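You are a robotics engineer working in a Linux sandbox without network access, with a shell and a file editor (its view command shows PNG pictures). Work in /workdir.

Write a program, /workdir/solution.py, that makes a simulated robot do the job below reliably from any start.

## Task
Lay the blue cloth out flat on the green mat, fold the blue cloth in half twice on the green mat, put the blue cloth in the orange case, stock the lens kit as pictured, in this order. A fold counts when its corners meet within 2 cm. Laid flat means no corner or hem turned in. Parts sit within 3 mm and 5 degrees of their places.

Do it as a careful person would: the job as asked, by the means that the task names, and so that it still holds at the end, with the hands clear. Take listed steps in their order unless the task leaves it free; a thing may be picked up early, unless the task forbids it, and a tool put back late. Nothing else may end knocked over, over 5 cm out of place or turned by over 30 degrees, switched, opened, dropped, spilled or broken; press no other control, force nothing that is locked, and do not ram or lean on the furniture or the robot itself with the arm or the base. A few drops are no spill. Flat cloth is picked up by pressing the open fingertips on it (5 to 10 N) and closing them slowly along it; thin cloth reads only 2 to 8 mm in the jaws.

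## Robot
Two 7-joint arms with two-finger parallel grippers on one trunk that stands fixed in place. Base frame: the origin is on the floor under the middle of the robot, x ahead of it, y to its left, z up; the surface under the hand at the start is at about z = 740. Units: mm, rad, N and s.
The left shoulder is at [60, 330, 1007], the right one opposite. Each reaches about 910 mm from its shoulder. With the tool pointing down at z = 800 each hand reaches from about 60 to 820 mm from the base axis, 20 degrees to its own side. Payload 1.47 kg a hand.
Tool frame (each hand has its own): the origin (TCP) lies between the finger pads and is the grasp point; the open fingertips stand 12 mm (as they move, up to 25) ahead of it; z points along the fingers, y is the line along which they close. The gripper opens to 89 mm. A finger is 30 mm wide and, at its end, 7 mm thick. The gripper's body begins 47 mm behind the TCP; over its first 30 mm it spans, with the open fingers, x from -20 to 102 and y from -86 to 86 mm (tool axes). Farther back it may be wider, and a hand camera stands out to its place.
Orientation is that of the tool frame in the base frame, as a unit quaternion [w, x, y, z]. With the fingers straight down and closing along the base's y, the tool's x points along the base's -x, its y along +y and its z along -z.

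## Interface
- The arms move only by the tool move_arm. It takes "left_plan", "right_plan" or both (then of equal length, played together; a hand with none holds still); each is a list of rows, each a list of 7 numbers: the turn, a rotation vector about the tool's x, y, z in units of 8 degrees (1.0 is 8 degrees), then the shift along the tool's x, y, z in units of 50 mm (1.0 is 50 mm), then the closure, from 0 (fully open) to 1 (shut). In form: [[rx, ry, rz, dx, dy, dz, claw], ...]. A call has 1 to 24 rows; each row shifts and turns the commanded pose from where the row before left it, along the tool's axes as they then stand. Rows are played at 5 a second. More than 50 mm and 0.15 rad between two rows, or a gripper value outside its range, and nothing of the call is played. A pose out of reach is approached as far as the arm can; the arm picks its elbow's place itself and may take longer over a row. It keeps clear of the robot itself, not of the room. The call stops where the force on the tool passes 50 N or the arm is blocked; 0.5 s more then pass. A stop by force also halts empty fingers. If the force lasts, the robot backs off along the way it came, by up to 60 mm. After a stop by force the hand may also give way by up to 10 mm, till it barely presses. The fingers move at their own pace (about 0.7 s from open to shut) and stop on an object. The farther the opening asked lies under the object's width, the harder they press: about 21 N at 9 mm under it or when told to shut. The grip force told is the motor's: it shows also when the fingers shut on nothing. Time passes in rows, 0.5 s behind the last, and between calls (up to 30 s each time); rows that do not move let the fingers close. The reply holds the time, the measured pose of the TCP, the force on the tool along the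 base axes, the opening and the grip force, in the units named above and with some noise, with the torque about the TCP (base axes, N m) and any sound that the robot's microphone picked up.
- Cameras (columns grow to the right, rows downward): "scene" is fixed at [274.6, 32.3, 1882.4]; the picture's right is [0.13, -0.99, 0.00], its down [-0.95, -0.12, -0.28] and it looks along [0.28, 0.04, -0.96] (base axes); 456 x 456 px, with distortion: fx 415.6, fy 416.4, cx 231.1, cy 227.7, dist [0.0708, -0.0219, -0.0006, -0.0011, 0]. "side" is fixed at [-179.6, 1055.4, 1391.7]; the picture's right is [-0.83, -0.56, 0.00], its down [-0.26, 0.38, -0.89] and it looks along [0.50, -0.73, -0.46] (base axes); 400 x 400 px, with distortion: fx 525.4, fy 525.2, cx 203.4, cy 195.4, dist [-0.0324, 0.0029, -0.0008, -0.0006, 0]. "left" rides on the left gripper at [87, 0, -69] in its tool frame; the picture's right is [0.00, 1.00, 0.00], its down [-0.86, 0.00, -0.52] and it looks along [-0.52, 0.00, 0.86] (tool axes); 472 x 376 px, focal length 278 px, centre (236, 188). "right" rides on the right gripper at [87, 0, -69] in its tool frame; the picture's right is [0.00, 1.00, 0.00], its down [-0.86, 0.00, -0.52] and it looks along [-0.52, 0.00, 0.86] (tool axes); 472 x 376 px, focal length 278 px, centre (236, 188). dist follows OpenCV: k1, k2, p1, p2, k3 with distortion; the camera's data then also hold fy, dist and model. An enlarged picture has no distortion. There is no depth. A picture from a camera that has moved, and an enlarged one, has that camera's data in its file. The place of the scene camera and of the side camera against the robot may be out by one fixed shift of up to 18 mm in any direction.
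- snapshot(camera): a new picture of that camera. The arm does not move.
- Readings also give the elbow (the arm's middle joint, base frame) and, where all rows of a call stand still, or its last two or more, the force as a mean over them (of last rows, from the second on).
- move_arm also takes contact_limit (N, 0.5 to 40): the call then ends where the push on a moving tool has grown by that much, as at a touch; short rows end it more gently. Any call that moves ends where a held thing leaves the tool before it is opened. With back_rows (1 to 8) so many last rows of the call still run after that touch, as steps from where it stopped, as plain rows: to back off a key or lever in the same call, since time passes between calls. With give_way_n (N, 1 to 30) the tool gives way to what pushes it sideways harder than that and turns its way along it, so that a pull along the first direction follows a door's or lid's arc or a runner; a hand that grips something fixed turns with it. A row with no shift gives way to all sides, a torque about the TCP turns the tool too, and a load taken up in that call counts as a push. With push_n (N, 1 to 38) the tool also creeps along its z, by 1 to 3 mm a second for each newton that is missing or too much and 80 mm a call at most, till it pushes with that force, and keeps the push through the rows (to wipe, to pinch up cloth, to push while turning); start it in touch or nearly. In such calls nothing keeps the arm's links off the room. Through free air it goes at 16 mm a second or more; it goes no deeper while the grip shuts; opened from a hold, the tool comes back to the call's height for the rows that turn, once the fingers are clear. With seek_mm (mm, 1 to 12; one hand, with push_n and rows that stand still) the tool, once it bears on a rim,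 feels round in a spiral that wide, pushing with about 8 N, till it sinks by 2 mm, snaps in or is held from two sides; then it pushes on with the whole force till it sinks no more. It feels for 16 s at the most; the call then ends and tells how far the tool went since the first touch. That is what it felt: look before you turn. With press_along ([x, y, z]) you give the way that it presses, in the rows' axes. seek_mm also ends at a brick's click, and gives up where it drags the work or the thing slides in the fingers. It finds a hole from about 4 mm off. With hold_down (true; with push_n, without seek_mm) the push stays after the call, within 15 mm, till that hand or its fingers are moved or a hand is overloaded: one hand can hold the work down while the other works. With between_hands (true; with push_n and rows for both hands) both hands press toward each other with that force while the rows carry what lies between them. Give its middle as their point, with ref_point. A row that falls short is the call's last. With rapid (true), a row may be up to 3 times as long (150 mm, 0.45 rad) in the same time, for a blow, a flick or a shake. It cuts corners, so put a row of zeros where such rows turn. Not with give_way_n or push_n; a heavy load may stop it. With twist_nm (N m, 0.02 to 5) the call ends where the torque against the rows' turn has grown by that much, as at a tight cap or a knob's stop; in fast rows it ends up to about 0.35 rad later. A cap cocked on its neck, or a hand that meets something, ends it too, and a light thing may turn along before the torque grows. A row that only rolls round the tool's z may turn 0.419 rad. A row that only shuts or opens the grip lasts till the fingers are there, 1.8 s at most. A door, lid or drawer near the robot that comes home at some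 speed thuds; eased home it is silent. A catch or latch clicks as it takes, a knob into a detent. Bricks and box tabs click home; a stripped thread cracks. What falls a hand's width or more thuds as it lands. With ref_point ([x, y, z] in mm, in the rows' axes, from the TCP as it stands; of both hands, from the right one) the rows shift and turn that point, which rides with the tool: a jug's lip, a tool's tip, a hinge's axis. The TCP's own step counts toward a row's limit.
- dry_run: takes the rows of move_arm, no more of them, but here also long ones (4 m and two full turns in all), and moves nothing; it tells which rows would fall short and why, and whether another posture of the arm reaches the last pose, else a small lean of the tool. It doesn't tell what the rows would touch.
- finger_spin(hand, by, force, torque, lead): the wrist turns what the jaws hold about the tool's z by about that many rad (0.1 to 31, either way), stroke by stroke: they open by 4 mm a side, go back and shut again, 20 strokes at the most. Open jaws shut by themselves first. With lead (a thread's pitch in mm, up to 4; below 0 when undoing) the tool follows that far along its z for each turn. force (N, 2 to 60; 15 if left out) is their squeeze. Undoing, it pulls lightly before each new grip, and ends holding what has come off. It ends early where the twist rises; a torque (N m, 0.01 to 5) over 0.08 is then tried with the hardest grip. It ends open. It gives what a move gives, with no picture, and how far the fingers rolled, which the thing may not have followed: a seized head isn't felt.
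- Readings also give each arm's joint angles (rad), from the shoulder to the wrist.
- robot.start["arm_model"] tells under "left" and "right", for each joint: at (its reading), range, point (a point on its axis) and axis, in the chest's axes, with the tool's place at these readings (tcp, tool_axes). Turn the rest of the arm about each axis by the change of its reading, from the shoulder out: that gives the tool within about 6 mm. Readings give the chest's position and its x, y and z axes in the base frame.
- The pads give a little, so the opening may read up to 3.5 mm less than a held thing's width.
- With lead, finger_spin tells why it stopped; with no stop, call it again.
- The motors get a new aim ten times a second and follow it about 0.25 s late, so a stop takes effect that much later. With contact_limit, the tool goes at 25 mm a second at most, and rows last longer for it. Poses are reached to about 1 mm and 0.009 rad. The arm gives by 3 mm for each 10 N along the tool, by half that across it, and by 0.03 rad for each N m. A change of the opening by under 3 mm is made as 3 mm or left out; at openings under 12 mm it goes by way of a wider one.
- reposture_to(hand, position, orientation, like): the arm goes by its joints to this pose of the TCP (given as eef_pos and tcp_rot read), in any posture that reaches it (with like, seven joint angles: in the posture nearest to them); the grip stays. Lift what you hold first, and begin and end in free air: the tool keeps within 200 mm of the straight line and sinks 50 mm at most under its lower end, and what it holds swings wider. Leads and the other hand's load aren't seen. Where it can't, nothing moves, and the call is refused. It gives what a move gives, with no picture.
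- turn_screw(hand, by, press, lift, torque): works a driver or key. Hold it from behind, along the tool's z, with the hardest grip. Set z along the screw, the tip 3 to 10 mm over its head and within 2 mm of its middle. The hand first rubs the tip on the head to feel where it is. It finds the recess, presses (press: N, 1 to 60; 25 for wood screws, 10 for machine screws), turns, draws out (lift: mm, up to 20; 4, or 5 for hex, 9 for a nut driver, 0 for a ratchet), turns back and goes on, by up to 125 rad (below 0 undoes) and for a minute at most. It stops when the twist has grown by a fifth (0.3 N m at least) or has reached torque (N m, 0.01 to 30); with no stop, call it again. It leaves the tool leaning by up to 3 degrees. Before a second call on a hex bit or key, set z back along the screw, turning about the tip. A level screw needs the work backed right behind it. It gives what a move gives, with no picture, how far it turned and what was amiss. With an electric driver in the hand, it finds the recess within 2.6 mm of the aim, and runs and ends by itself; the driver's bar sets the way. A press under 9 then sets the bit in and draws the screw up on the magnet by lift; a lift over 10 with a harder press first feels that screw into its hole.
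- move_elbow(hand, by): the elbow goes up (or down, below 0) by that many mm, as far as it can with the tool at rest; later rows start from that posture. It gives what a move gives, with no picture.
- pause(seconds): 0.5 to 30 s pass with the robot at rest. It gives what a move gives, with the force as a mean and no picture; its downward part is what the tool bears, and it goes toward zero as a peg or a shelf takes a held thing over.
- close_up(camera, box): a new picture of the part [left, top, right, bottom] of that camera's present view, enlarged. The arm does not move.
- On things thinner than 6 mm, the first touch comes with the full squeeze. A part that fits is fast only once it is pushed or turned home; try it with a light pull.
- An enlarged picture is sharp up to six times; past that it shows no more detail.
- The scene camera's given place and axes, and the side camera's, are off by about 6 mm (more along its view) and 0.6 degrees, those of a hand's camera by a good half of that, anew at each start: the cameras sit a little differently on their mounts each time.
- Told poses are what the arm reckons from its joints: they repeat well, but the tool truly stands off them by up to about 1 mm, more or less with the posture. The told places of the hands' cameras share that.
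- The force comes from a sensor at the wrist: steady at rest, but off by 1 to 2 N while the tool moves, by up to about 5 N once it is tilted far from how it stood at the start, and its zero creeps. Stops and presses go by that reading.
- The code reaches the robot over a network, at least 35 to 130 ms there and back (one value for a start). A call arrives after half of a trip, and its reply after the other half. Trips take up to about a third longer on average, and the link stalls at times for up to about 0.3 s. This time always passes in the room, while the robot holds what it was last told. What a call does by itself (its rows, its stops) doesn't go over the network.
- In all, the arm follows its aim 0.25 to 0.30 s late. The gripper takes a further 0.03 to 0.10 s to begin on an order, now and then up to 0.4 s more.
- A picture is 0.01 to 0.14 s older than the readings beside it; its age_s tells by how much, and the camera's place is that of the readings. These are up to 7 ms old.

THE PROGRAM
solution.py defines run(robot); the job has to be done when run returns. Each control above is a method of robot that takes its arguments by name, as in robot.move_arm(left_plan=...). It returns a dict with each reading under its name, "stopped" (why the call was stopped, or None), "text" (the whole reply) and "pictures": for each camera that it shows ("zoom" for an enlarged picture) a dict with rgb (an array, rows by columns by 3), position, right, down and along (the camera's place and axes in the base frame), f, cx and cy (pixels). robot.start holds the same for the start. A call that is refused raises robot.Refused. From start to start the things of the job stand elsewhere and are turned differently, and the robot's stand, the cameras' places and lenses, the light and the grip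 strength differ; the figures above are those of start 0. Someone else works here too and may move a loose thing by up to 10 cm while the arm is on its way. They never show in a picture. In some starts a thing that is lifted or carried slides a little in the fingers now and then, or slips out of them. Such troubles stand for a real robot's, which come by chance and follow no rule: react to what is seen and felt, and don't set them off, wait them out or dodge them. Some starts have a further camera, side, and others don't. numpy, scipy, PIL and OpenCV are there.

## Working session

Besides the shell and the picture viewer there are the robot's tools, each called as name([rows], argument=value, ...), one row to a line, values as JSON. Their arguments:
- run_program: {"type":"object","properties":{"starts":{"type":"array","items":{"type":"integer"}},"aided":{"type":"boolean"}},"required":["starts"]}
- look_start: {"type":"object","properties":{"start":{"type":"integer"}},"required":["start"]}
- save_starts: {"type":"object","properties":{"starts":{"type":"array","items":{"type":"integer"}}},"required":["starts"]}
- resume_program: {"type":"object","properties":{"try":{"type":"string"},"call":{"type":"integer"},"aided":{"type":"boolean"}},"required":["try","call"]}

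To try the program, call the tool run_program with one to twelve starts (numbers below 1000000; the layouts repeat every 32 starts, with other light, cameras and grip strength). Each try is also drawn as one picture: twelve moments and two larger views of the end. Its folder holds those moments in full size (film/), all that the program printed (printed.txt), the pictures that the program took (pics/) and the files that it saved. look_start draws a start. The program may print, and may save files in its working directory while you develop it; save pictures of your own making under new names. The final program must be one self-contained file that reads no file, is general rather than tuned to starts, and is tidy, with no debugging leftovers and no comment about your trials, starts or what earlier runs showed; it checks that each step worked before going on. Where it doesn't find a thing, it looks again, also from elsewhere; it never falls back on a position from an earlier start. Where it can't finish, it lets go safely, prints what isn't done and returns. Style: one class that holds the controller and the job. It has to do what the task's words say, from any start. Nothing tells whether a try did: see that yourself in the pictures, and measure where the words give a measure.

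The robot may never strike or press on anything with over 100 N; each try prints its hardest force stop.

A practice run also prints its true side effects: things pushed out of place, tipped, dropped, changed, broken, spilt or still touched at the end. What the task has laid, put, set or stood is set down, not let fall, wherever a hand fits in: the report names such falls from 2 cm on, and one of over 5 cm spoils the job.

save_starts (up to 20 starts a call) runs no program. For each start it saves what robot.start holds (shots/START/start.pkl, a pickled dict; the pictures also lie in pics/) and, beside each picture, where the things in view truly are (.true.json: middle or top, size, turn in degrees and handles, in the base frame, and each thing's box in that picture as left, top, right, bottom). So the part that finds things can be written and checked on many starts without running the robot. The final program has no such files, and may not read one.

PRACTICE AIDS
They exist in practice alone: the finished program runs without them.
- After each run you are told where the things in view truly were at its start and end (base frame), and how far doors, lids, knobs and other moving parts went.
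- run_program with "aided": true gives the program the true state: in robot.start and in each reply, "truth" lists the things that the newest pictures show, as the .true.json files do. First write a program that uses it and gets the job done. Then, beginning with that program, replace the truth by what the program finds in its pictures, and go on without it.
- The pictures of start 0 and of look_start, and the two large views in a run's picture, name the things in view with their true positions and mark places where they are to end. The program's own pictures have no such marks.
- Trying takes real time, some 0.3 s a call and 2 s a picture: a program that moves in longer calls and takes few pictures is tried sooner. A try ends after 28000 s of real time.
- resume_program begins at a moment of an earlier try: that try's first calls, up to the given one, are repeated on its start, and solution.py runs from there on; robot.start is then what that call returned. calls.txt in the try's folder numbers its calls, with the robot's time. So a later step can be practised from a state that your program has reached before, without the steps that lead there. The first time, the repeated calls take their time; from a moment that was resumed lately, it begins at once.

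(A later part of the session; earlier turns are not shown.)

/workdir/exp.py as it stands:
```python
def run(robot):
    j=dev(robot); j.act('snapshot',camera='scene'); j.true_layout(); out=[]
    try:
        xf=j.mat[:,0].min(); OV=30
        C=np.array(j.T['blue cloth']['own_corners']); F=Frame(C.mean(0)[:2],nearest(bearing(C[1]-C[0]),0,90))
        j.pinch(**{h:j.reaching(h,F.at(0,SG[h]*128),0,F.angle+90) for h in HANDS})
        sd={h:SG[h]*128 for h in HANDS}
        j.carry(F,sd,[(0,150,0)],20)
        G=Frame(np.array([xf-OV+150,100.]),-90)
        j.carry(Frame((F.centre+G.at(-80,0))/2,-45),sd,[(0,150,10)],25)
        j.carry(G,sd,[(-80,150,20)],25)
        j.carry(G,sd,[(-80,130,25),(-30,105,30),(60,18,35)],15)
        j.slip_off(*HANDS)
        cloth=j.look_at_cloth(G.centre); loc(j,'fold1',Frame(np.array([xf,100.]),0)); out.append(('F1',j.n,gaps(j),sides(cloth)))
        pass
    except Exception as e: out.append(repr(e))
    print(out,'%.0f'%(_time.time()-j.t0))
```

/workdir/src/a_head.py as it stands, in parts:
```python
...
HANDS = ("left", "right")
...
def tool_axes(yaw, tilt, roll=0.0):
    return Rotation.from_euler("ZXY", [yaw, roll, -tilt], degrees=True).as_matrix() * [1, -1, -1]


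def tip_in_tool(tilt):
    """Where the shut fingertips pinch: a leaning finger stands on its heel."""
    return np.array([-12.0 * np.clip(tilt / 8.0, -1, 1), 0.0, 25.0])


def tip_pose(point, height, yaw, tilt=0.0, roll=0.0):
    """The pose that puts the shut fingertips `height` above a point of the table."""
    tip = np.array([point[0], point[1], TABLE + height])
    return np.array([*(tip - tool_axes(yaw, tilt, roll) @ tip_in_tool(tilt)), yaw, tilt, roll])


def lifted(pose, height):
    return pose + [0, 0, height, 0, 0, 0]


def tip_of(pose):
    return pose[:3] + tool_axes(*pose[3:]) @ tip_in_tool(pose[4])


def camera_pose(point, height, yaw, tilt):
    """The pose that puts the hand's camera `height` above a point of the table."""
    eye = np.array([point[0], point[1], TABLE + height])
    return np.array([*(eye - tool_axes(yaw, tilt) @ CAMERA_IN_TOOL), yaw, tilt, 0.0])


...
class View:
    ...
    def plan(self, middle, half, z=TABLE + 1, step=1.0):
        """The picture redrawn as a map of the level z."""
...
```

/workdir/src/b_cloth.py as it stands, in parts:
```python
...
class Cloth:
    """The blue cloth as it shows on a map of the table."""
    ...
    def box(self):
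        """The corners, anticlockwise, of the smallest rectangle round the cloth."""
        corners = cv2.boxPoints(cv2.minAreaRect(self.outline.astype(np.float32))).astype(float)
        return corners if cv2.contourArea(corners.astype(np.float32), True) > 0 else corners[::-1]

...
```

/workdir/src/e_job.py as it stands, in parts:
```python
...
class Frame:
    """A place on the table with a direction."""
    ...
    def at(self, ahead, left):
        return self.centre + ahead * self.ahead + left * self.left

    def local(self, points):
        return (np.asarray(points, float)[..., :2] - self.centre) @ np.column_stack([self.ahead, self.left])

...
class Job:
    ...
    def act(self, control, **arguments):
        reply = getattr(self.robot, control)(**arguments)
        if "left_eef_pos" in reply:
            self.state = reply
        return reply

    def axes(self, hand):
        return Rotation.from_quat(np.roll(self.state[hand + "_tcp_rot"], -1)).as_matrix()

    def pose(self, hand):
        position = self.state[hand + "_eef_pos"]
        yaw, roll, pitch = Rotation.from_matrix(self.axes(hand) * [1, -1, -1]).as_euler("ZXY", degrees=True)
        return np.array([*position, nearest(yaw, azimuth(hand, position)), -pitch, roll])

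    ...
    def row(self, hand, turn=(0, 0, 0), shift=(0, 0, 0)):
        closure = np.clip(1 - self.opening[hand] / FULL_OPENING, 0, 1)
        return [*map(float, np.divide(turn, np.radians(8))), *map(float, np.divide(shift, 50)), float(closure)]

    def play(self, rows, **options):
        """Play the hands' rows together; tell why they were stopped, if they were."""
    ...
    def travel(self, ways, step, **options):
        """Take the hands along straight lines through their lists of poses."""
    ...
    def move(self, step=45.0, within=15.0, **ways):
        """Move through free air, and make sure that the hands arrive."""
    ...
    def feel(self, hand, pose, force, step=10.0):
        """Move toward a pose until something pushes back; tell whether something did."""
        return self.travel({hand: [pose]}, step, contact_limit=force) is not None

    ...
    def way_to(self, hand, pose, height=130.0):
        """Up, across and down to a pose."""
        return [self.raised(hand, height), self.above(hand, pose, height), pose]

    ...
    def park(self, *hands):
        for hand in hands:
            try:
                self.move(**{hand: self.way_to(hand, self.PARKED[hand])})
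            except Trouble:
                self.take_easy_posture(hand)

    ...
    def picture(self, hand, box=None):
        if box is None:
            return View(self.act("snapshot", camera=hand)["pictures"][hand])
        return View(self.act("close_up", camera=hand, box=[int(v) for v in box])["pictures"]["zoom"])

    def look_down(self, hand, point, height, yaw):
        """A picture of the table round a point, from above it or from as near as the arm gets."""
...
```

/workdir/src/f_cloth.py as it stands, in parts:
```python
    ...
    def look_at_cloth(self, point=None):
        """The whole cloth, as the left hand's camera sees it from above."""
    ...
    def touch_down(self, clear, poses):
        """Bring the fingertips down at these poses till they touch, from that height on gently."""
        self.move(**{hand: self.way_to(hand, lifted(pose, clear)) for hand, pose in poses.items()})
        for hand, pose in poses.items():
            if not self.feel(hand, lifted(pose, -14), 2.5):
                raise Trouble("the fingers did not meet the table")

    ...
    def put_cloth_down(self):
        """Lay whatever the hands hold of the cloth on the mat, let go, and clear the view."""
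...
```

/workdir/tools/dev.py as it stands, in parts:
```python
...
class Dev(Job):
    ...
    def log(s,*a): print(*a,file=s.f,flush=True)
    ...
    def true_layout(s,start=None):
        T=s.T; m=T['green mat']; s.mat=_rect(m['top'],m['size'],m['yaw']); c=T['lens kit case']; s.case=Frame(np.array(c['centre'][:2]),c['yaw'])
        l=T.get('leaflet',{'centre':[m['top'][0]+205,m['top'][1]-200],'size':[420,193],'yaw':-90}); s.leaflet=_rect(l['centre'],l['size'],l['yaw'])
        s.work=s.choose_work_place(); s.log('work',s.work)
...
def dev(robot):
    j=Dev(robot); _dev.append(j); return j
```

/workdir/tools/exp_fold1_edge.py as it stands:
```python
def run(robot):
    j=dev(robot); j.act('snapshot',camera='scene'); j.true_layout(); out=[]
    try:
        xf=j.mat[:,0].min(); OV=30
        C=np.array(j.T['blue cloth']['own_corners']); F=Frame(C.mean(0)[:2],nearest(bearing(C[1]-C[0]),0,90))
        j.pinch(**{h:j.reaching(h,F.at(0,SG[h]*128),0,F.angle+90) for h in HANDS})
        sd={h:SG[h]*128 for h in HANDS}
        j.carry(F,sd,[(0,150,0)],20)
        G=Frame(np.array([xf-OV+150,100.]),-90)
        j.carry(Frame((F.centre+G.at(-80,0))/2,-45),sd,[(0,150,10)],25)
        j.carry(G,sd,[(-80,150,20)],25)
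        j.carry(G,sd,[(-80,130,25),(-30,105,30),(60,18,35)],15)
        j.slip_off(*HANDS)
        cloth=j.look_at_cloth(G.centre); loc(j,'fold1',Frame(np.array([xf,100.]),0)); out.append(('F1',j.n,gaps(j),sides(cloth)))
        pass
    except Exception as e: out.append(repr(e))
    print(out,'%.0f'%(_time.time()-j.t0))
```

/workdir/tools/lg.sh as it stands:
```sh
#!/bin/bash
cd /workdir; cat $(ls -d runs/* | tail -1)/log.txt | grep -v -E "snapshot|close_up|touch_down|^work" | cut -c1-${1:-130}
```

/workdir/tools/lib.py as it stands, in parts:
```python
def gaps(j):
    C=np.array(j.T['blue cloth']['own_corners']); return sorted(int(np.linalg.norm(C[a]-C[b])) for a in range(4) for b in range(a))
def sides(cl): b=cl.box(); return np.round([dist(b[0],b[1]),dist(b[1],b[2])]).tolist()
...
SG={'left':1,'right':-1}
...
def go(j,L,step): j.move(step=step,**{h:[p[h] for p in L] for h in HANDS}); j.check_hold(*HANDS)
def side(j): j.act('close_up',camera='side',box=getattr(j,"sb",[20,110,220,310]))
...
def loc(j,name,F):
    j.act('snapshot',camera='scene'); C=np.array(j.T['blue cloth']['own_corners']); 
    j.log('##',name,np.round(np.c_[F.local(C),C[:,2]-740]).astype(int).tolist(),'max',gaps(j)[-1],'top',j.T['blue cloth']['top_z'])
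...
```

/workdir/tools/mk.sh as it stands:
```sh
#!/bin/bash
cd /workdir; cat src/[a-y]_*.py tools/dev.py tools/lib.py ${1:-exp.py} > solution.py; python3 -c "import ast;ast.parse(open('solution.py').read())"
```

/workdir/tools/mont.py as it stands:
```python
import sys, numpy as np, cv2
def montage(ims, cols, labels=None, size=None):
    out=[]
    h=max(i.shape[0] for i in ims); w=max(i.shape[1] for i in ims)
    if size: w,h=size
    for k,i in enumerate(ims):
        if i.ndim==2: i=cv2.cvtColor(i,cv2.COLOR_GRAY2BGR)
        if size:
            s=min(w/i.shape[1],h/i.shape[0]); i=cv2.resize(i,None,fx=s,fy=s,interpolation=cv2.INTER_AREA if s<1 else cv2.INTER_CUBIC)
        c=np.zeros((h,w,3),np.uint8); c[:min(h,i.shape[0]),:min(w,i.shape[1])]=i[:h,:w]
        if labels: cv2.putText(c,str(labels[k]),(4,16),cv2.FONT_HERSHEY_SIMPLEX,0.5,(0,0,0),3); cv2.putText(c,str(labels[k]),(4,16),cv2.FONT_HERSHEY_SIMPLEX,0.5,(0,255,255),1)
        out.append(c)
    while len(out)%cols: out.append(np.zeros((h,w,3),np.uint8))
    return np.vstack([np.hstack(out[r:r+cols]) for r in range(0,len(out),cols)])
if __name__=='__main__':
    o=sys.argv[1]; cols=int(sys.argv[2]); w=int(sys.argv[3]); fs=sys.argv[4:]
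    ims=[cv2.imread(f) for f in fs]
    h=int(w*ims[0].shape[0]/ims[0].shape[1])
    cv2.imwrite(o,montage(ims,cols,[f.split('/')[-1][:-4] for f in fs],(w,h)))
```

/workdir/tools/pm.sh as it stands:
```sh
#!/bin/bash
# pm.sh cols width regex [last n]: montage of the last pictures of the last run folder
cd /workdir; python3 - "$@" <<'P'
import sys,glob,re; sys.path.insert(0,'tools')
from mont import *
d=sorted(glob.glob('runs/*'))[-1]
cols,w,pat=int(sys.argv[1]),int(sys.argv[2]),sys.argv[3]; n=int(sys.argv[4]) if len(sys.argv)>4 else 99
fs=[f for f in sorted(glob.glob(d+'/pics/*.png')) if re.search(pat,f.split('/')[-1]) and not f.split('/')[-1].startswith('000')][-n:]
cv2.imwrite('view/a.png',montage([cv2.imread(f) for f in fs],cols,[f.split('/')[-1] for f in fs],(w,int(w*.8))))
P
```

resume_program(try="018_start14", call=77, aided=true)

```text
start 14: the program ran to its end; ended at 244 s after 17 calls; force stops 0; side effects: none; picture: runs/041_start14/film.png
truly, at the start (base frame, mm): blue cloth middle [627.0, -12.0, 762.0], its own corners [[585.0, 70.0, 742.0], [581.0, -25.0, 741.0], [645.0, -141.0, 741.0], [726.0, 49.0, 741.0]], 26% lying open; green mat top [675.0, -195.0, 740.0], turned 90.0 degrees; orange case top [654.0, -460.0, 744.0], turned 82.0 degrees; lens kit case middle [649.0, -498.0, 754.0], turned -98.0 degrees; lens fluid bottle middle [440.0, -330.0, 778.0], turned 69.0 degrees; swab tube middle [527.0, -308.0, 781.0], turned -157.0 degrees; tissue pot middle [486.0, -400.0, 763.0], turned -135.0 degrees; pen torch middle [471.0, -605.0, 772.0], turned -140.0 degrees; pocket microscope middle [428.0, -512.0, 764.0], turned 123.0 degrees
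truly, at the end (base frame, mm): blue cloth middle [488.0, 99.0, 741.0], its own corners [[634.0, 168.0, 741.0], [342.0, 169.0, 738.0], [344.0, 165.0, 740.0], [636.0, 168.0, 742.0]], 50% lying open; green mat top [675.0, -195.0, 740.0], turned 90.0 degrees; orange case top [654.0, -460.0, 744.0], turned 82.0 degrees; lens kit case middle [649.0, -498.0, 754.0], turned -98.0 degrees; lens fluid bottle middle [440.0, -330.0, 778.0], turned 69.0 degrees; swab tube middle [527.0, -308.0, 781.0], turned -157.0 degrees; tissue pot middle [486.0, -400.0, 763.0], turned -135.0 degrees; pen torch middle [471.0, -605.0, 772.0], turned -140.0 degrees; pocket microscope middle [428.0, -512.0, 764.0], turned 123.0 degrees
[('F1', 17, [2, 4, 290, 292, 292, 294], [149.0, 302.0])] 73
```

```bash
cd /workdir; tools/lg.sh | tail -2; tail -2 $(ls -d runs/* | tail -1)/calls.txt; cp exp.py tools/exp_fold1_edge.py
cat >> tools/lib.py <<'E'
def jaw(G,h,a,hh,w,r,side,fing=1,tilt=-10):
    """pose with the toe of the inner (fing=1), outer (-1) finger or the middle (0) at (a,hh)"""
    c=np.array([np.cos(np.radians(r)),np.sin(np.radians(r))])*w/2*fing
    return tip_pose(G.at(a-c[0],side),hh-c[1],G.angle+SG[h]*90,tilt,-SG[h]*r)
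def glide(j,keys,n,**opt):
    """keys: list of (opening,{hand:pose}); n rows between the keys"""
    hs=list(keys[0][1]); last={h:(j.pose(h)[:3],j.axes(h)) for h in hs}; rows={h:[] for h in hs}
    for w,P in keys:
        for h in hs:
            j.opening[h]=w; (p,ax),new=last[h],tool_axes(*P[h][3:])
            rows[h].append(j.row(h,Rotation.from_matrix(ax.T@new).as_rotvec(),ax.T@(P[h][:3]-p))); last[h]=P[h][:3],new
    return j.play({h:rows[h]+[j.row(h)]*n for h in hs},**opt)
E
```

```text
15 t244 move<look_down<look_at_cloth L[422, 100, 459, 0, 19, 0] F[-1, 0, 0] w88.8 
## fold1 [[269, 68, 1], [-23, 69, -2], [-21, 65, 0], [271, 68, 2]] max 294 top 747.0
93 244.1 s close_up
94 244.3 s snapshot
```

```bash
cd /workdir; cat > exp.py <<'E'
def run(robot):
    j=dev(robot); j.act('snapshot',camera='scene'); j.true_layout(); out=[]
    try:
        xf=j.mat[:,0].min(); cloth=j.look_at_cloth(np.array([xf+120,100.])); b=cloth.box()
        G=Frame(np.array([xf,b[:,1].mean()]),0); j.log(G.local(b).tolist()); loc(j,'start',G)
        far=G.local(b)[:,0].max(); S={'left':55,'right':-55}; r=35; j.sb=[150,190,290,330]
        def P(a,hh,w,r=r,fing=-1): return {h:jaw(G,h,a,hh,w,r,S[h],fing) for h in HANDS}
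        j.opening.update(left=50,right=50); j.park('left')
        j.move(**{h:j.way_to(h,p) for h,p in P(-55,20,50).items()})
        go2=lambda L,st: j.move(step=st,**{h:[p[h] for p in L] for h in HANDS})
        go2([P(-50,-20,50),P(-13,-20,50)],10); side(j)
        go2([P(-10,-3,50)],4); side(j); loc(j,'under',G)
        glide(j,[(w,P(-10,-3,w)) for w in (43,36,29,22,15,8,0)],3); side(j); loc(j,'shut',G)
        go([P(-10,25,0)] and j,[P(-10,25,0,25),P(10,90,0,10),P(60,130,0,0)],15); side(j); loc(j,'up',G); j.picture('left'); j.picture('right')
        end=far-17
        go(j,[P(120,130,0,0),P(190,100,0,0),P(end-25,50,0,-5),P(end,14,0,-10)],15); side(j); loc(j,'over',G); j.picture('left'); j.picture('right')
        glide(j,[(w,P(end,14,w,-10)) for w in (10,20,30)],2); loc(j,'open',G)
        j.move(step=15,**{h:lifted(j.pose(h),50) for h in HANDS}); j.put_cloth_down()
        cloth=j.look_at_cloth(G.at(200,0)); loc(j,'fold2',G); out.append(('F2',j.n,gaps(j),sides(cloth)))
    except Exception as e: out.append(repr(e))
    print(out,'%.0f'%(_time.time()-j.t0))
E
tools/mk.sh
```

```text
(no output)
```

resume_program(try="041_start14", call=94, aided=true)

```text
start 14: the program ran to its end; ended at 255 s after 6 calls; force stops 0; side effects: none; picture: runs/042_start14/film.png
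truly, at the start (base frame, mm): blue cloth middle [627.0, -12.0, 762.0], its own corners [[585.0, 70.0, 742.0], [581.0, -25.0, 741.0], [645.0, -141.0, 741.0], [726.0, 49.0, 741.0]], 26% lying open; green mat top [675.0, -195.0, 740.0], turned 90.0 degrees; orange case top [654.0, -460.0, 744.0], turned 82.0 degrees; lens kit case middle [649.0, -498.0, 754.0], turned -98.0 degrees; lens fluid bottle middle [440.0, -330.0, 778.0], turned 69.0 degrees; swab tube middle [527.0, -308.0, 781.0], turned -157.0 degrees; tissue pot middle [486.0, -400.0, 763.0], turned -135.0 degrees; pen torch middle [471.0, -605.0, 772.0], turned -140.0 degrees; pocket microscope middle [428.0, -512.0, 764.0], turned 123.0 degrees
truly, at the end (base frame, mm): blue cloth middle [488.0, 99.0, 741.0], its own corners [[634.0, 168.0, 741.0], [342.0, 169.0, 738.0], [344.0, 165.0, 740.0], [636.0, 168.0, 742.0]], 50% lying open; green mat top [675.0, -195.0, 740.0], turned 90.0 degrees; orange case top [654.0, -460.0, 744.0], turned 82.0 degrees; lens kit case middle [649.0, -498.0, 754.0], turned -98.0 degrees; lens fluid bottle middle [440.0, -330.0, 778.0], turned 69.0 degrees; swab tube middle [527.0, -308.0, 781.0], turned -157.0 degrees; tissue pot middle [486.0, -400.0, 763.0], turned -135.0 degrees; pen torch middle [471.0, -605.0, 772.0], turned -140.0 degrees; pocket microscope middle [428.0, -512.0, 764.0], turned 123.0 degrees
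["Trouble('the left hand did not get to [315. 143. 796.]')"] 11
```

```bash
cd /workdir; tools/lg.sh 170; tools/pm.sh 5 330 'zoom|left|right' 10
```

```text
2 t246 move<look_down<look_at_cloth L[422, 99, 458, 0, 19, 0] F[-1, 0, 0] w88.8 
[[-27.95947265625, 73.46522378921509], [-26.894287109375, -75.62052488327026], [274.7652587890625, -73.46522665023802], [273.7000732421875, 75.62052774429323]]
## start [[269, 72, 1], [-23, 73, -2], [-21, 69, 0], [271, 72, 2]] max 294 top 747.0
5 t250 move<park L[399, 480, 294, 20, 0, 0] F[0, 0, 0] w49.9 
6 t255 move L[331, 150, 88, 90, -10, -35] F[-2, -1, 0] w49.9 R[330, 40, 65, -90, -10, 35] F[0, 0, 0] w49.9 
```

View /workdir/view/a.png

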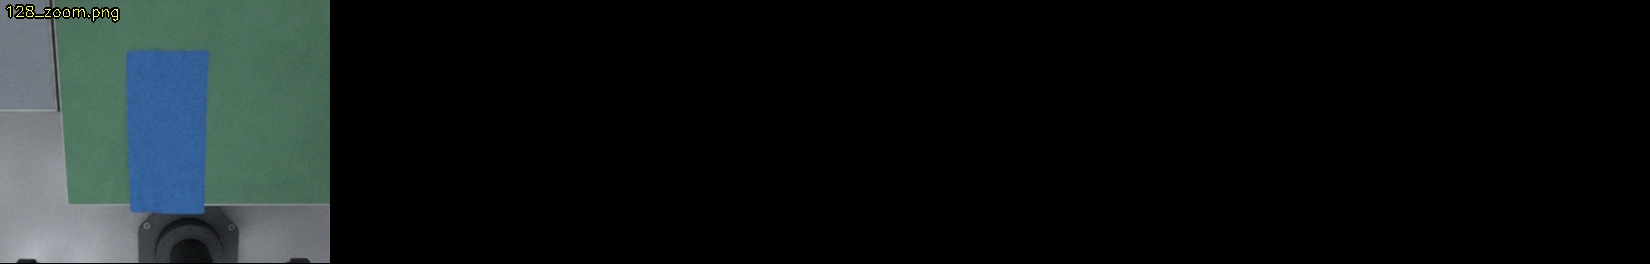

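```bash
cd /workdir; cp exp.py tools/exp_edgegrab.py; cat >> tools/lib.py <<'E'
def dry(j,**ways):
    rec=[]; old=j.play; j.play=lambda rows,**o: rec.append(rows)
    j.travel({h:np.atleast_2d(w) for h,w in ways.items()},1000); j.play=old
    rows=rec[0]
    def pack(h):
        return rows[h]
    return j.robot.dry_run(**{h+'_plan':rows[h][:24] for h in rows}),len(next(iter(rows.values())))
E
cat > exp.py <<'E'
def run(robot):
    j=dev(robot); j.act('snapshot',camera='scene'); j.true_layout(); out=[]
    j.opening.update(left=50,right=50)
    first=True
    for h,o in (('left','right'),('right','left')):
      j.park(o)
      for y in ((100,200,350) if h=='left' else (0,120,240)):
        j.move(**{h:j.way_to(h,tip_pose([430,y],100,SG[h]*90,-10,0))})
        for x in (295,345,395):
            res=[]
            for r in (10,20,30):
                R,n=dry(j,**{h:[tip_pose([x,y],60,SG[h]*90,-10,-SG[h]*r),tip_pose([x,y],-10,SG[h]*90,-10,-SG[h]*r)]})
                if first: j.log(R.keys()); first=False
                res.append(R['text'][:150].replace('\n',' '))
            j.log(h,y,x,res)
E
tools/mk.sh
```

```text
(no output)
```

resume_program(try="041_start14", call=94, aided=true)

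```text
start 14: the program ran to its end; ended at 267 s after 63 calls; force stops 0; side effects: none; picture: runs/043_start14/film.png
truly, at the start (base frame, mm): blue cloth middle [627.0, -12.0, 762.0], its own corners [[585.0, 70.0, 742.0], [581.0, -25.0, 741.0], [645.0, -141.0, 741.0], [726.0, 49.0, 741.0]], 26% lying open; green mat top [675.0, -195.0, 740.0], turned 90.0 degrees; orange case top [654.0, -460.0, 744.0], turned 82.0 degrees; lens kit case middle [649.0, -498.0, 754.0], turned -98.0 degrees; lens fluid bottle middle [440.0, -330.0, 778.0], turned 69.0 degrees; swab tube middle [527.0, -308.0, 781.0], turned -157.0 degrees; tissue pot middle [486.0, -400.0, 763.0], turned -135.0 degrees; pen torch middle [471.0, -605.0, 772.0], turned -140.0 degrees; pocket microscope middle [428.0, -512.0, 764.0], turned 123.0 degrees
truly, at the end (base frame, mm): blue cloth middle [488.0, 99.0, 741.0], its own corners [[634.0, 168.0, 741.0], [342.0, 169.0, 738.0], [344.0, 165.0, 740.0], [636.0, 168.0, 742.0]], 50% lying open; green mat top [675.0, -195.0, 740.0], turned 90.0 degrees; orange case top [654.0, -460.0, 744.0], turned 82.0 degrees; lens kit case middle [649.0, -498.0, 754.0], turned -98.0 degrees; lens fluid bottle middle [440.0, -330.0, 778.0], turned 69.0 degrees; swab tube middle [527.0, -308.0, 781.0], turned -157.0 degrees; tissue pot middle [486.0, -400.0, 763.0], turned -135.0 degrees; pen torch middle [471.0, -605.0, 772.0], turned -140.0 degrees; pocket microscope middle [428.0, -512.0, 764.0], turned 123.0 degrees; lens coaster middle [735.0, 440.0, 743.0], turned -90.0 degrees; lens barrel middle [725.0, 610.0, 827.0], turned -90.0 degrees
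```

```bash
cd /workdir; tools/lg.sh 600 | grep -v " t2" | sed 's/nothing moved[^a-z]*//g' | head -8
```

```text
dict_keys(['stopped', 'text', 'every row is in reach', 'truth', 'pictures'])
left 100 295 ['every row is in reach', "left hand would fall short: row 4 (row 4: the arm would meet the robot's body; short by 44.0 mm and 0.0 rad; another posture of the arm reaches the la", "left hand would fall short: row 5, 6 (row 5: the arm would meet the robot's body; short by 21.0 mm and 0.07 rad; another posture of the arm reaches th"]
left 100 345 ['every row is in reach', 'every row is in reach', "left hand would fall short: row 5, 6 (row 5: the arm would meet the robot's body; short by 5.0 mm and 0.035 rad; another posture of the arm reaches th"]
left 100 395 ['every row is in reach', 'every row is in reach', 'every row is in reach']
left 200 295 ['every row is in reach', "left hand would fall short: row 3, 4 (row 3: the arm would meet the robot's body; short by 20.0 mm and 0.052 rad; another posture of the arm reaches t", 'left hand would fall short: row 5, 6 (row 5: joint 4, 7 at its end (1 is at the shoulder); short by 20.0 mm and 0.07 rad; no clear posture reaches the']
left 200 345 ['every row is in reach', 'every row is in reach', "left hand would fall short: row 5, 6 (row 5: the arm would meet the robot's body; short by 12.0 mm and 0.052 rad; another posture of the arm reaches t"]
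left 200 395 ['every row is in reach', 'every row is in reach', 'every row is in reach']
left 350 295 ['every row is in reach', 'left hand would fall short: row 3, 4 (row 3: joint 4 at its end (1 is at the shoulder); short by 31.0 mm and 0.07 rad; another posture of the arm reac', 'left hand would fall short: row 4, 5 (row 4: joint 4 at its end (1 is at the shoulder); short by 39.0 mm and 0.122 rad; another posture of the arm rea']
```

```bash
cd /workdir; tools/lg.sh 900 | grep -E "^(left|right)" | python3 -c "
import sys,re
for l in sys.stdin:
    h,y,x,rest=l.split(' ',3); L=eval(rest); print(h,y,x,[ 'ok' if s.startswith('every') else ('body' if 'body' in s else 'joint'+''.join(re.findall(r'joint ([\d, ]+)',s)[:1]))+'/'+''.join(re.findall(r'short by (\d+)',s)) for s in L])
"; python3 - <<'E'
import json,glob,sys
for s in range(32):
    d=json.load(open(f'/workdir/shots/{s}/pics/000_scene.true.json')); d=d if isinstance(d,list) else d['things']
    T={x['name']:x for x in d}
    m=T.get('green mat'); c=T.get('lens kit case')
    print(s,int(m['top'][0]-310),int(m['top'][1]+480),c and (c['centre'][:2],c['yaw']),end=' | ' if s%2==0 else '\n')
E
```

```text
left 100 295 ['ok', 'body/44', 'body/21']
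left 100 345 ['ok', 'ok', 'body/5']
left 100 395 ['ok', 'ok', 'ok']
left 200 295 ['ok', 'body/20', 'joint4, 7 /20']
left 200 345 ['ok', 'ok', 'body/12']
left 200 395 ['ok', 'ok', 'ok']
left 350 295 ['ok', 'joint4 /31', 'joint4 /39']
left 350 345 ['ok', 'ok', 'joint4 /4']
left 350 395 ['ok', 'ok', 'ok']
right 0 295 ['ok', 'ok', 'ok']
right 0 345 ['ok', 'ok', 'ok']
right 0 395 ['ok', 'ok', 'ok']
right 120 295 ['ok', 'ok', 'ok']
right 120 345 ['ok', 'ok', 'ok']
right 120 395 ['ok', 'ok', 'ok']
right 240 295 ['ok', 'ok', 'ok']
right 240 345 ['ok', 'ok', 'ok']
right 240 395 ['ok', 'ok', 'ok']
0 365 535 ([629.0, -170.0], -93.0) | 1 415 535 ([652.0, -183.0], -169.0)
2 415 535 ([705.0, -169.0], -95.0) | 3 365 485 ([620.0, -196.0], 104.0)
4 415 485 ([673.0, -241.0], -97.0) | 5 315 485 ([588.0, -344.0], -99.0)
6 415 485 ([703.0, -202.0], -85.0) | 7 465 585 ([738.0, -301.0], 86.0)
8 365 585 ([584.0, -131.0], -166.0) | 9 415 485 ([701.0, -185.0], -84.0)
10 365 635 ([619.0, -192.0], 70.0) | 11 415 585 ([710.0, -193.0], -97.0)
12 365 435 ([636.0, -338.0], -86.0) | 13 315 485 ([570.0, -241.0], -95.0)
14 365 285 ([649.0, -498.0], -98.0) | 15 365 585 ([663.0, -195.0], -85.0)
16 315 435 ([592.0, -271.0], -105.0) | 17 365 585 ([647.0, -175.0], 102.0)
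18 365 535 ([650.0, -229.0], -97.0) | 19 415 585 ([620.0, -141.0], -95.0)
20 365 635 ([601.0, -108.0], -102.0) | 21 415 585 ([670.0, -95.0], -79.0)
22 315 485 ([593.0, -244.0], 95.0) | 23 365 535 ([649.0, -179.0], -89.0)
24 315 485 ([614.0, -239.0], -92.0) | 25 365 535 ([619.0, -210.0], -89.0)
26 415 535 ([705.0, -263.0], 95.0) | 27 315 485 ([576.0, -176.0], -92.0)
28 415 535 ([714.0, -80.0], -89.0) | 29 415 535 ([701.0, -182.0], 100.0)
30 365 435 ([639.0, -347.0], -91.0) | 31 365 635 ([639.0, -52.0], -95.0)
```

```bash
cd /workdir; cat > exp.py <<'E'
def run(robot):
    j=dev(robot); j.act('snapshot',camera='scene'); j.true_layout(); out=[]
    try:
        xf=j.mat[:,0].min(); cloth=j.look_at_cloth(np.array([xf+120,100.])); b=cloth.box()
        G=Frame(np.array([xf,b[:,1].mean()]),0); loc(j,'start',G)
        far=G.local(b)[:,0].max(); near=G.local(b)[:,0].min(); S={'left':55,'right':-55}; j.sb=[150,190,290,330]
        def P(a,hh,w,r,fing=1): return {h:jaw(G,h,a,hh,w,r,S[h],fing) for h in HANDS}
        A=8; D=A-near; j.log('depth',D)
        j.opening.update(left=50,right=50); j.park('left')
        j.touch_down(15,P(A,2,50,10)); side(j)
        H=np.mean([tip_of(j.pose(h))[2]-740 for h in HANDS])+25*np.sin(np.radians(10)); j.log('H',H)
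        keys=[(w,P(A,H,w,r)) for w,r in ((50,10),(50,10),(46,10),(42,10),(38,10),(34,10),(30,8),(26,5),(22,2),(18,-1),(14,-2),(9,-2),(4,0),(0,0))]
        glide(j,keys,3,push_n=4); side(j); loc(j,'shut',G); j.picture('left',[166,150,306,262])
        go(j,[P(A,25,0,0),P(20,80,0,0),P(70,120,0,0)],15); side(j); loc(j,'up',G); j.picture('left'); j.picture('right')
        end=far-D
        go(j,[P(120,120,0,0),P(180,90,0,0),P(end-20,45,0,-5),P(end,12,0,-12)],15); loc(j,'over',G); j.picture('left'); j.picture('right')
        glide(j,[(w,P(end,12,w,-12,-1)) for w in (10,20,30,45)],2); loc(j,'open',G); j.picture('left')
        j.move(step=15,**{h:lifted(j.pose(h),50) for h in HANDS}); j.put_cloth_down()
        cloth=j.look_at_cloth(G.at(200,0)); loc(j,'fold2',G); out.append(('F2',j.n,gaps(j),sides(cloth)))
    except Exception as e: out.append(repr(e))
    print(out,'%.0f'%(_time.time()-j.t0))
E
tools/mk.sh
```

```text
(no output)
```

resume_program(try="041_start14", call=94, aided=true)

```text
start 14: the program ran to its end; ended at 282 s after 31 calls; force stops 0; side effects: none; picture: runs/044_start14/film.png
truly, at the start (base frame, mm): blue cloth middle [627.0, -12.0, 762.0], its own corners [[585.0, 70.0, 742.0], [581.0, -25.0, 741.0], [645.0, -141.0, 741.0], [726.0, 49.0, 741.0]], 26% lying open; green mat top [675.0, -195.0, 740.0], turned 90.0 degrees; orange case top [654.0, -460.0, 744.0], turned 82.0 degrees; lens kit case middle [649.0, -498.0, 754.0], turned -98.0 degrees; lens fluid bottle middle [440.0, -330.0, 778.0], turned 69.0 degrees; swab tube middle [527.0, -308.0, 781.0], turned -157.0 degrees; tissue pot middle [486.0, -400.0, 763.0], turned -135.0 degrees; pen torch middle [471.0, -605.0, 772.0], turned -140.0 degrees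; pocket microscope middle [428.0, -512.0, 764.0], turned 123.0 degrees
truly, at the end (base frame, mm): blue cloth middle [560.0, 95.0, 744.0], its own corners [[630.0, 168.0, 741.0], [535.0, 61.0, 745.0], [627.0, 164.0, 754.0], [631.0, 168.0, 741.0]], 26% lying open; green mat top [675.0, -195.0, 740.0], turned 90.0 degrees; orange case top [654.0, -460.0, 744.0], turned 82.0 degrees; lens kit case middle [649.0, -498.0, 754.0], turned -98.0 degrees; lens fluid bottle middle [440.0, -330.0, 778.0], turned 69.0 degrees; swab tube middle [527.0, -308.0, 781.0], turned -157.0 degrees; tissue pot middle [486.0, -400.0, 763.0], turned -135.0 degrees; pen torch middle [471.0, -605.0, 772.0], turned -140.0 degrees; pocket microscope middle [428.0, -512.0, 764.0], turned 123.0 degrees
[('F2', 31, [1, 13, 14, 138, 143, 143], [151.0, 149.0])] 97
```

```bash
cd /workdir; tools/lg.sh 170; tools/pm.sh 5 330 'zoom|left|right' 10
```

```text
2 t246 move<look_down<look_at_cloth L[422, 99, 458, 0, 19, 0] F[-1, 0, 0] w88.8 
## start [[269, 73, 1], [-23, 74, -2], [-21, 70, 0], [271, 73, 2]] max 294 top 747.0
depth 35.94110107421875
5 t250 move<park L[399, 480, 294, 20, 0, 0] F[0, 0, 0] w49.9 
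H -1.3445602074046947
10 t262  L[373, 151, 2, 90, -10, 0] F[-1, 0, 4] w11.3 R[372, 40, 0, -90, -10, 0] F[-2, 0, 4] w5.3 
## shut [[269, 73, 1], [-2, 72, 5], [2, 69, 15], [271, 73, 1]] max 273 top 758.0
14 t265 move L[435, 151, 120, 90, -10, 0] F[0, 0, 0] w10.8 R[437, 39, 119, -90, -10, 0] F[0, 0, 0] w5.3 
## up [[265, 73, 1], [55, -28, 44], [63, 69, 132], [266, 73, 1]] max 241 top 876.0
19 t269 move L[604, 149, 13, 90, -10, 11] F[0, -1, 0] w10.8 R[603, 40, 10, -90, -10, -12] F[0, 0, 0] w5.3 
## over [[265, 73, 1], [169, -35, 5], [235, 67, 27], [266, 73, 1]] max 145 top 769.0
23 t271  L[626, 150, 7, 90, -10, 12] F[0, 0, 0] w45.6 R[626, 41, 8, -90, -10, -12] F[0, 0, 0] w44.4 
## open [[265, 73, 1], [170, -34, 5], [262, 69, 14], [266, 73, 1]] max 143 top 762.0
26 t273 move L[626, 150, 57, 90, -10, 12] F[1, 0, 0] w45.6 R[625, 41, 58, -90, -10, -12] F[-1, 0, 0] w44.4 
27 t274 move<put_cloth_down L[626, 150, 130, 90, -10, 12] F[1, 0, 1] w88.3 R[625, 41, 129, -90, -11, -10] F[-1, 0, 0] w88.8 
28 t278 move<park<put_cloth_down R[380, -330, 296, 20, 0, 0] F[0, 0, 0] w88.8 
29 t282 move<look_down<look_at_cloth L[501, 96, 458, 0, 19, 0] F[-1, 0, 0] w88.3 
## fold2 [[265, 73, 1], [170, -34, 5], [262, 69, 14], [266, 73, 1]] max 143 top 762.0
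```

View /workdir/view/a.png

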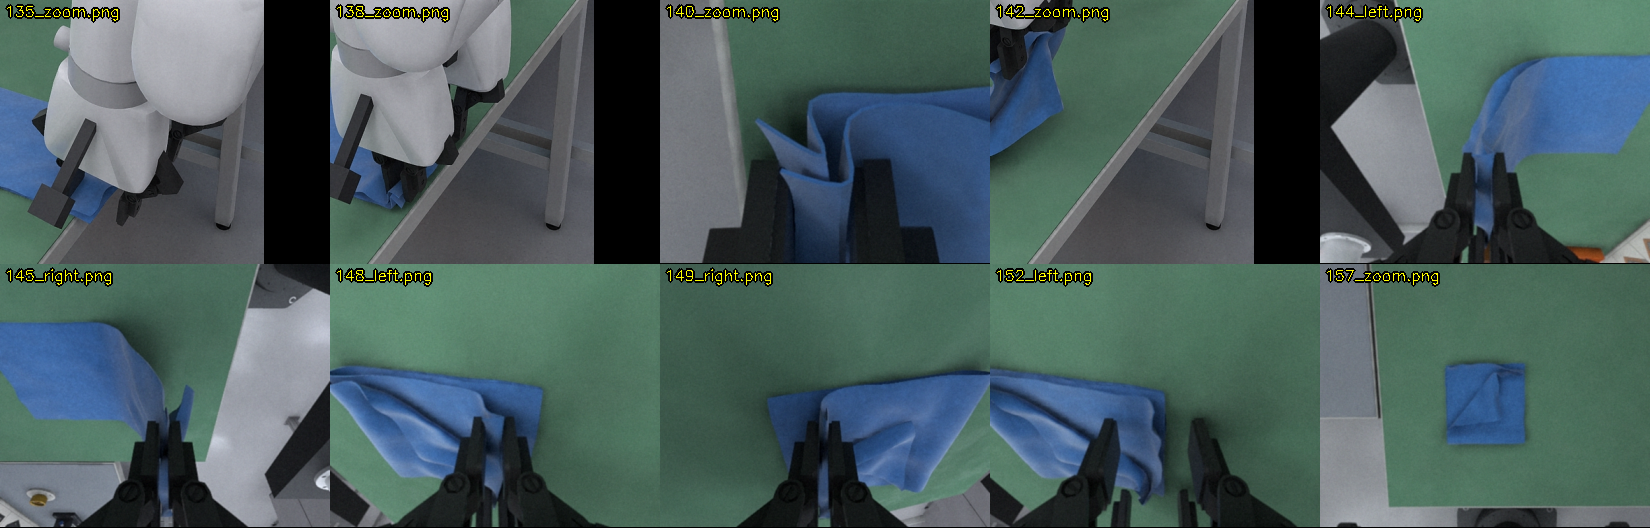

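```bash
cd /workdir; cat > exp.py <<'E'
def run(robot):
    j=dev(robot); j.act('snapshot',camera='scene'); j.true_layout(); out=[]
    try:
        xf=j.mat[:,0].min(); cloth=j.look_at_cloth(np.array([xf+120,100.])); b=cloth.box()
        G=Frame(np.array([xf,b[:,1].mean()]),0); loc(j,'start',G)
        far=G.local(b)[:,0].max(); r=40; h='right'
        def P(a,hh,w,r=r,fing=-1): return jaw(G,h,a,hh,w,r,0,fing)
        def see(): j.picture('left')
        j.opening.update(right=50); j.move(left=j.way_to('left',camera_pose(G.at(60,300),200,-95,65)))
        j.move(right=j.way_to(h,P(-55,20,50)))
        j.move(step=10,right=[P(-50,-22,50),P(-12,-22,50)]); j.picture('right',[136,100,336,260])
        j.move(step=4,right=P(-9,-3,50)); j.picture('right',[136,100,336,260]); loc(j,'under',G)
        glide(j,[(w,{h:P(-9,-3,w)}) for w in (43,36,29,22,15,8,0)],3); j.picture('right',[136,100,336,260]); loc(j,'shut',G)
        j.move(step=15,right=[P(-9,25,0,30),P(15,90,0,15),P(70,125,0,0)]); see(); loc(j,'up',G)
        j.move(step=15,right=[P(120,135,0,0)]); see(); loc(j,'top',G)
        end=far-17
        j.move(step=15,right=[P(190,105,0,-5),P(end-22,55,0,-10)]); see(); loc(j,'down',G)
        j.move(step=15,right=[P(end,14,0,-15)]); loc(j,'over',G); j.picture('right')
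        glide(j,[(w,{h:P(end,14,w,-15,-1)}) for w in (10,20,30,45)],2); loc(j,'open',G)
        j.move(step=15,right=lifted(j.pose(h),50)); j.put_cloth_down()
        cloth=j.look_at_cloth(G.at(200,0)); loc(j,'fold2',G); out.append(('F2',j.n,gaps(j),sides(cloth)))
    except Exception as e: out.append(repr(e))
    print(out,'%.0f'%(_time.time()-j.t0))
E
tools/mk.sh
```

```text
(no output)
```

resume_program(try="041_start14", call=94, aided=true)

```text
start 14: the program ran to its end; ended at 271 s after 24 calls; force stops 0; side effects: lk cloth is still touched; picture: runs/045_start14/film.png
truly, at the start (base frame, mm): blue cloth middle [627.0, -12.0, 762.0], its own corners [[585.0, 70.0, 742.0], [581.0, -25.0, 741.0], [645.0, -141.0, 741.0], [726.0, 49.0, 741.0]], 26% lying open; green mat top [675.0, -195.0, 740.0], turned 90.0 degrees; orange case top [654.0, -460.0, 744.0], turned 82.0 degrees; lens kit case middle [649.0, -498.0, 754.0], turned -98.0 degrees; lens fluid bottle middle [440.0, -330.0, 778.0], turned 69.0 degrees; swab tube middle [527.0, -308.0, 781.0], turned -157.0 degrees; tissue pot middle [486.0, -400.0, 763.0], turned -135.0 degrees; pen torch middle [471.0, -605.0, 772.0], turned -140.0 degrees; pocket microscope middle [428.0, -512.0, 764.0], turned 123.0 degrees
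truly, at the end (base frame, mm): blue cloth middle [566.0, 98.0, 748.0], its own corners [[626.0, 166.0, 741.0], [624.0, 166.0, 788.0], [637.0, 157.0, 781.0], [625.0, 166.0, 742.0]], 23% lying open; green mat top [675.0, -195.0, 740.0], turned 90.0 degrees; orange case top [654.0, -460.0, 744.0], turned 82.0 degrees; lens kit case middle [649.0, -498.0, 754.0], turned -98.0 degrees; lens fluid bottle middle [440.0, -330.0, 778.0], turned 69.0 degrees; swab tube middle [527.0, -308.0, 781.0], turned -157.0 degrees; tissue pot middle [486.0, -400.0, 763.0], turned -135.0 degrees; pen torch middle [471.0, -605.0, 772.0], turned -140.0 degrees; pocket microscope middle [428.0, -512.0, 764.0], turned 123.0 degrees
["Trouble('the right hand did not get to [630. 103. 780.]')"] 65
```

```bash
cd /workdir; tools/lg.sh 130 | grep -E "##|  R"; tools/pm.sh 4 380 'zoom|left|right' 8
```

```text
## start [[269, 73, 1], [-23, 74, -2], [-21, 70, 0], [271, 73, 2]] max 294 top 747.0
## under [[269, 73, 1], [-24, 73, 0], [-21, 69, 3], [271, 73, 2]] max 295 top 756.0
12 t262  R[357, 96, 0, -90, -10, 41] F[-1, 1, 5] w4.1 
## shut [[269, 73, 1], [-24, 73, 2], [-22, 70, 6], [270, 72, 1]] max 294 top 755.0
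## up [[260, 71, 1], [48, 68, 134], [79, 70, 137], [260, 71, 2]] max 250 top 881.0
## top [[260, 71, 1], [98, 64, 150], [140, 66, 151], [260, 71, 2]] max 220 top 895.0
## down [[261, 71, 1], [240, 74, 68], [261, 63, 60], [260, 71, 2]] max 70 top 813.0
```

View /workdir/view/a.png

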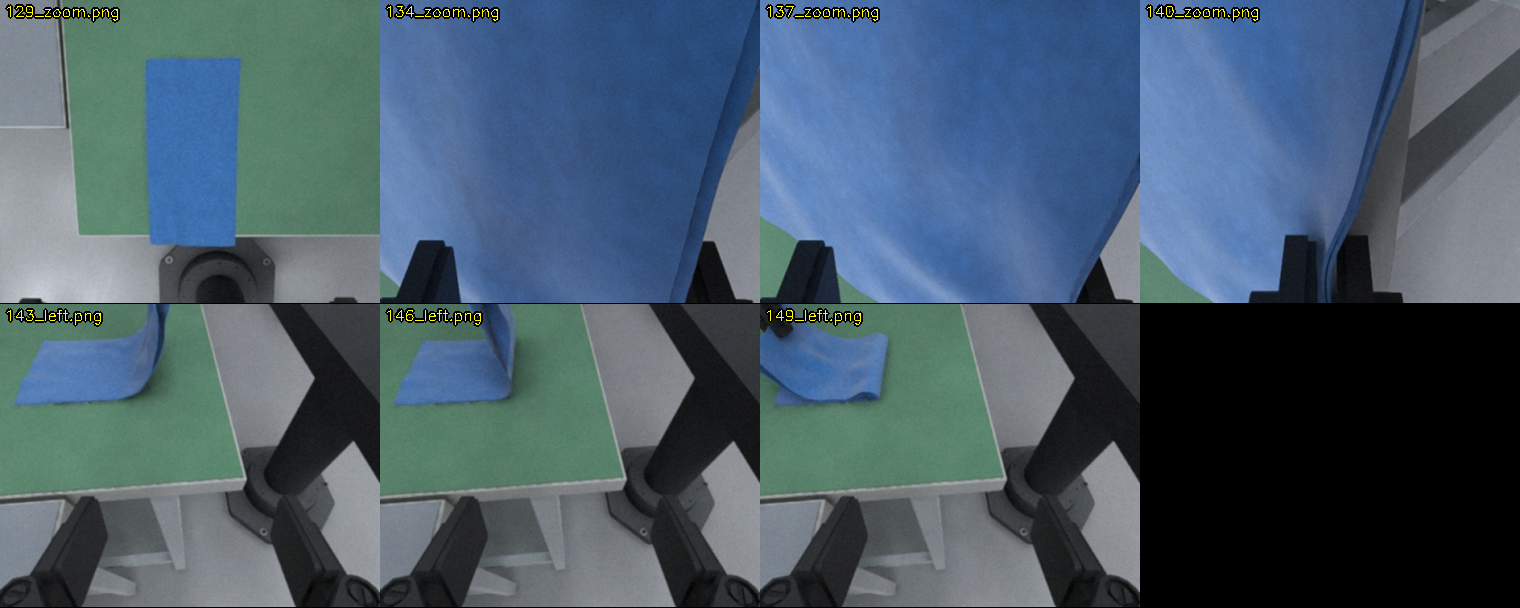

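```bash
cd /workdir; grep -E "^1[2-9]|^2" runs/045_start14/log.txt | grep move | cut -c1-100; cat > exp.py <<'E'
def run(robot):
    j=dev(robot); j.act('snapshot',camera='scene'); j.true_layout(); out=[]
    try:
        xf=j.mat[:,0].min(); cloth=j.look_at_cloth(np.array([xf+120,100.])); b=cloth.box()
        G=Frame(np.array([xf,b[:,1].mean()]),0); loc(j,'start',G)
        near=G.local(b)[:,0].min(); r=40; h='right'; T=15
        def P(a,hh,w,r=r,fing=-1,side=0):
            c=np.array([np.cos(np.radians(r)),np.sin(np.radians(r))])*w/2*fing
            p=tip_pose(G.at(a-c[0],side),hh-c[1],G.angle+90,T,-r)
            p[:3]+=tool_axes(*p[3:])@(tip_in_tool(T)-[0,0,25]); return p
        j.opening.update(right=50); j.move(left=j.way_to('left',camera_pose(G.at(190,250),300,-95,62)))
        j.move(right=j.way_to(h,P(-55,20,50)))
        j.move(step=10,right=[P(-50,-18,50),P(-20,-18,50)])
        hit=j.feel(h,P(8,-18,50),2.0,step=4); face=-20+G.local(j.pose(h))[0]-G.local(P(-20,-18,50))[0]; j.log('face',hit,face)
        A=face-5
        j.move(step=5,right=[P(A,-18,50),P(A,-3,50)]); loc(j,'under',G)
        glide(j,[(w,{h:P(A,-3,w)}) for w in (43,36,29,22,15,8,0)],3); j.picture('right',[136,100,336,260]); loc(j,'shut',G)
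        j.move(step=15,right=[P(A,25,0,30),P(-5,90,0,15),P(0,145,0,5),P(25,135,0,0)]); loc(j,'up',G)
        cl=Cloth(j.picture('left').plan(G.at(150,0),200)); L=G.local(cl.outline)
        k=L[:,0]>110; ends=L[k][np.argmax(L[k]@[[1,1],[-1,1]],0)]; far,side=ends.mean(0); j.log('ends',ends.tolist())
        tab=A-near; end=far-tab; R=150-tab; j.log('tab',tab)
        j.move(step=15,right=[P(far-150+R*np.sin(q),max(R*np.cos(q),14),0,-np.degrees(q)/9,side=side) for q in np.radians([25,45,65,80])]+[P(end,12,0,-10,side=side)]); loc(j,'over',G); j.picture('left')
        glide(j,[(w,{h:P(end,12,w,-10,-1,side)}) for w in (10,20,30,45)],2); loc(j,'open',G)
        j.move(step=15,right=lifted(j.pose(h),50)); j.put_cloth_down()
        cloth=j.look_at_cloth(G.at(200,0)); loc(j,'fold2',G); out.append(('F2',j.n,gaps(j),sides(cloth)))
        j.look_down('left',G.at(100,0),260,0)
    except Exception as e: out.append(repr(e))
    print(out,'%.0f'%(_time.time()-j.t0))
E
tools/mk.sh
```

```text
2 t246 move<look_down<look_at_cloth L[422, 99, 458, 0, 19, 0] F[-1, 0, 0] w88.8 
15 t265 move R[434, 96, 122, -90, -10, 0] F[0, 0, -1] w2.4 
18 t267 move R[486, 95, 135, -90, -10, 0] F[0, 0, 0] w2.4 
21 t270 move R[600, 96, 54, -90, -10, -10] F[0, 0, 0] w2.4 
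24 t271 move R[611, 94, 35, -90, -10, -12] F[0, 0, 0] w2.4 
```

resume_program(try="041_start14", call=94, aided=true)

```text
start 14: the program ran to its end; ended at 284 s after 29 calls; force stops 0; side effects: none; picture: runs/046_start14/film.png
truly, at the start (base frame, mm): blue cloth middle [627.0, -12.0, 762.0], its own corners [[585.0, 70.0, 742.0], [581.0, -25.0, 741.0], [645.0, -141.0, 741.0], [726.0, 49.0, 741.0]], 26% lying open; green mat top [675.0, -195.0, 740.0], turned 90.0 degrees; orange case top [654.0, -460.0, 744.0], turned 82.0 degrees; lens kit case middle [649.0, -498.0, 754.0], turned -98.0 degrees; lens fluid bottle middle [440.0, -330.0, 778.0], turned 69.0 degrees; swab tube middle [527.0, -308.0, 781.0], turned -157.0 degrees; tissue pot middle [486.0, -400.0, 763.0], turned -135.0 degrees; pen torch middle [471.0, -605.0, 772.0], turned -140.0 degrees; pocket microscope middle [428.0, -512.0, 764.0], turned 123.0 degrees
truly, at the end (base frame, mm): blue cloth middle [518.0, 94.0, 743.0], its own corners [[575.0, 167.0, 741.0], [555.0, 80.0, 745.0], [604.0, 154.0, 741.0], [573.0, 166.0, 742.0]], 28% lying open; green mat top [675.0, -195.0, 740.0], turned 90.0 degrees; orange case top [654.0, -460.0, 744.0], turned 82.0 degrees; lens kit case middle [649.0, -498.0, 754.0], turned -98.0 degrees; lens fluid bottle middle [440.0, -330.0, 778.0], turned 69.0 degrees; swab tube middle [527.0, -308.0, 781.0], turned -157.0 degrees; tissue pot middle [486.0, -400.0, 763.0], turned -135.0 degrees; pen torch middle [471.0, -605.0, 772.0], turned -140.0 degrees; pocket microscope middle [428.0, -512.0, 764.0], turned 123.0 degrees
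[('F2', 27, [2, 31, 33, 87, 88, 89], [151.0, 162.0])] 67
```

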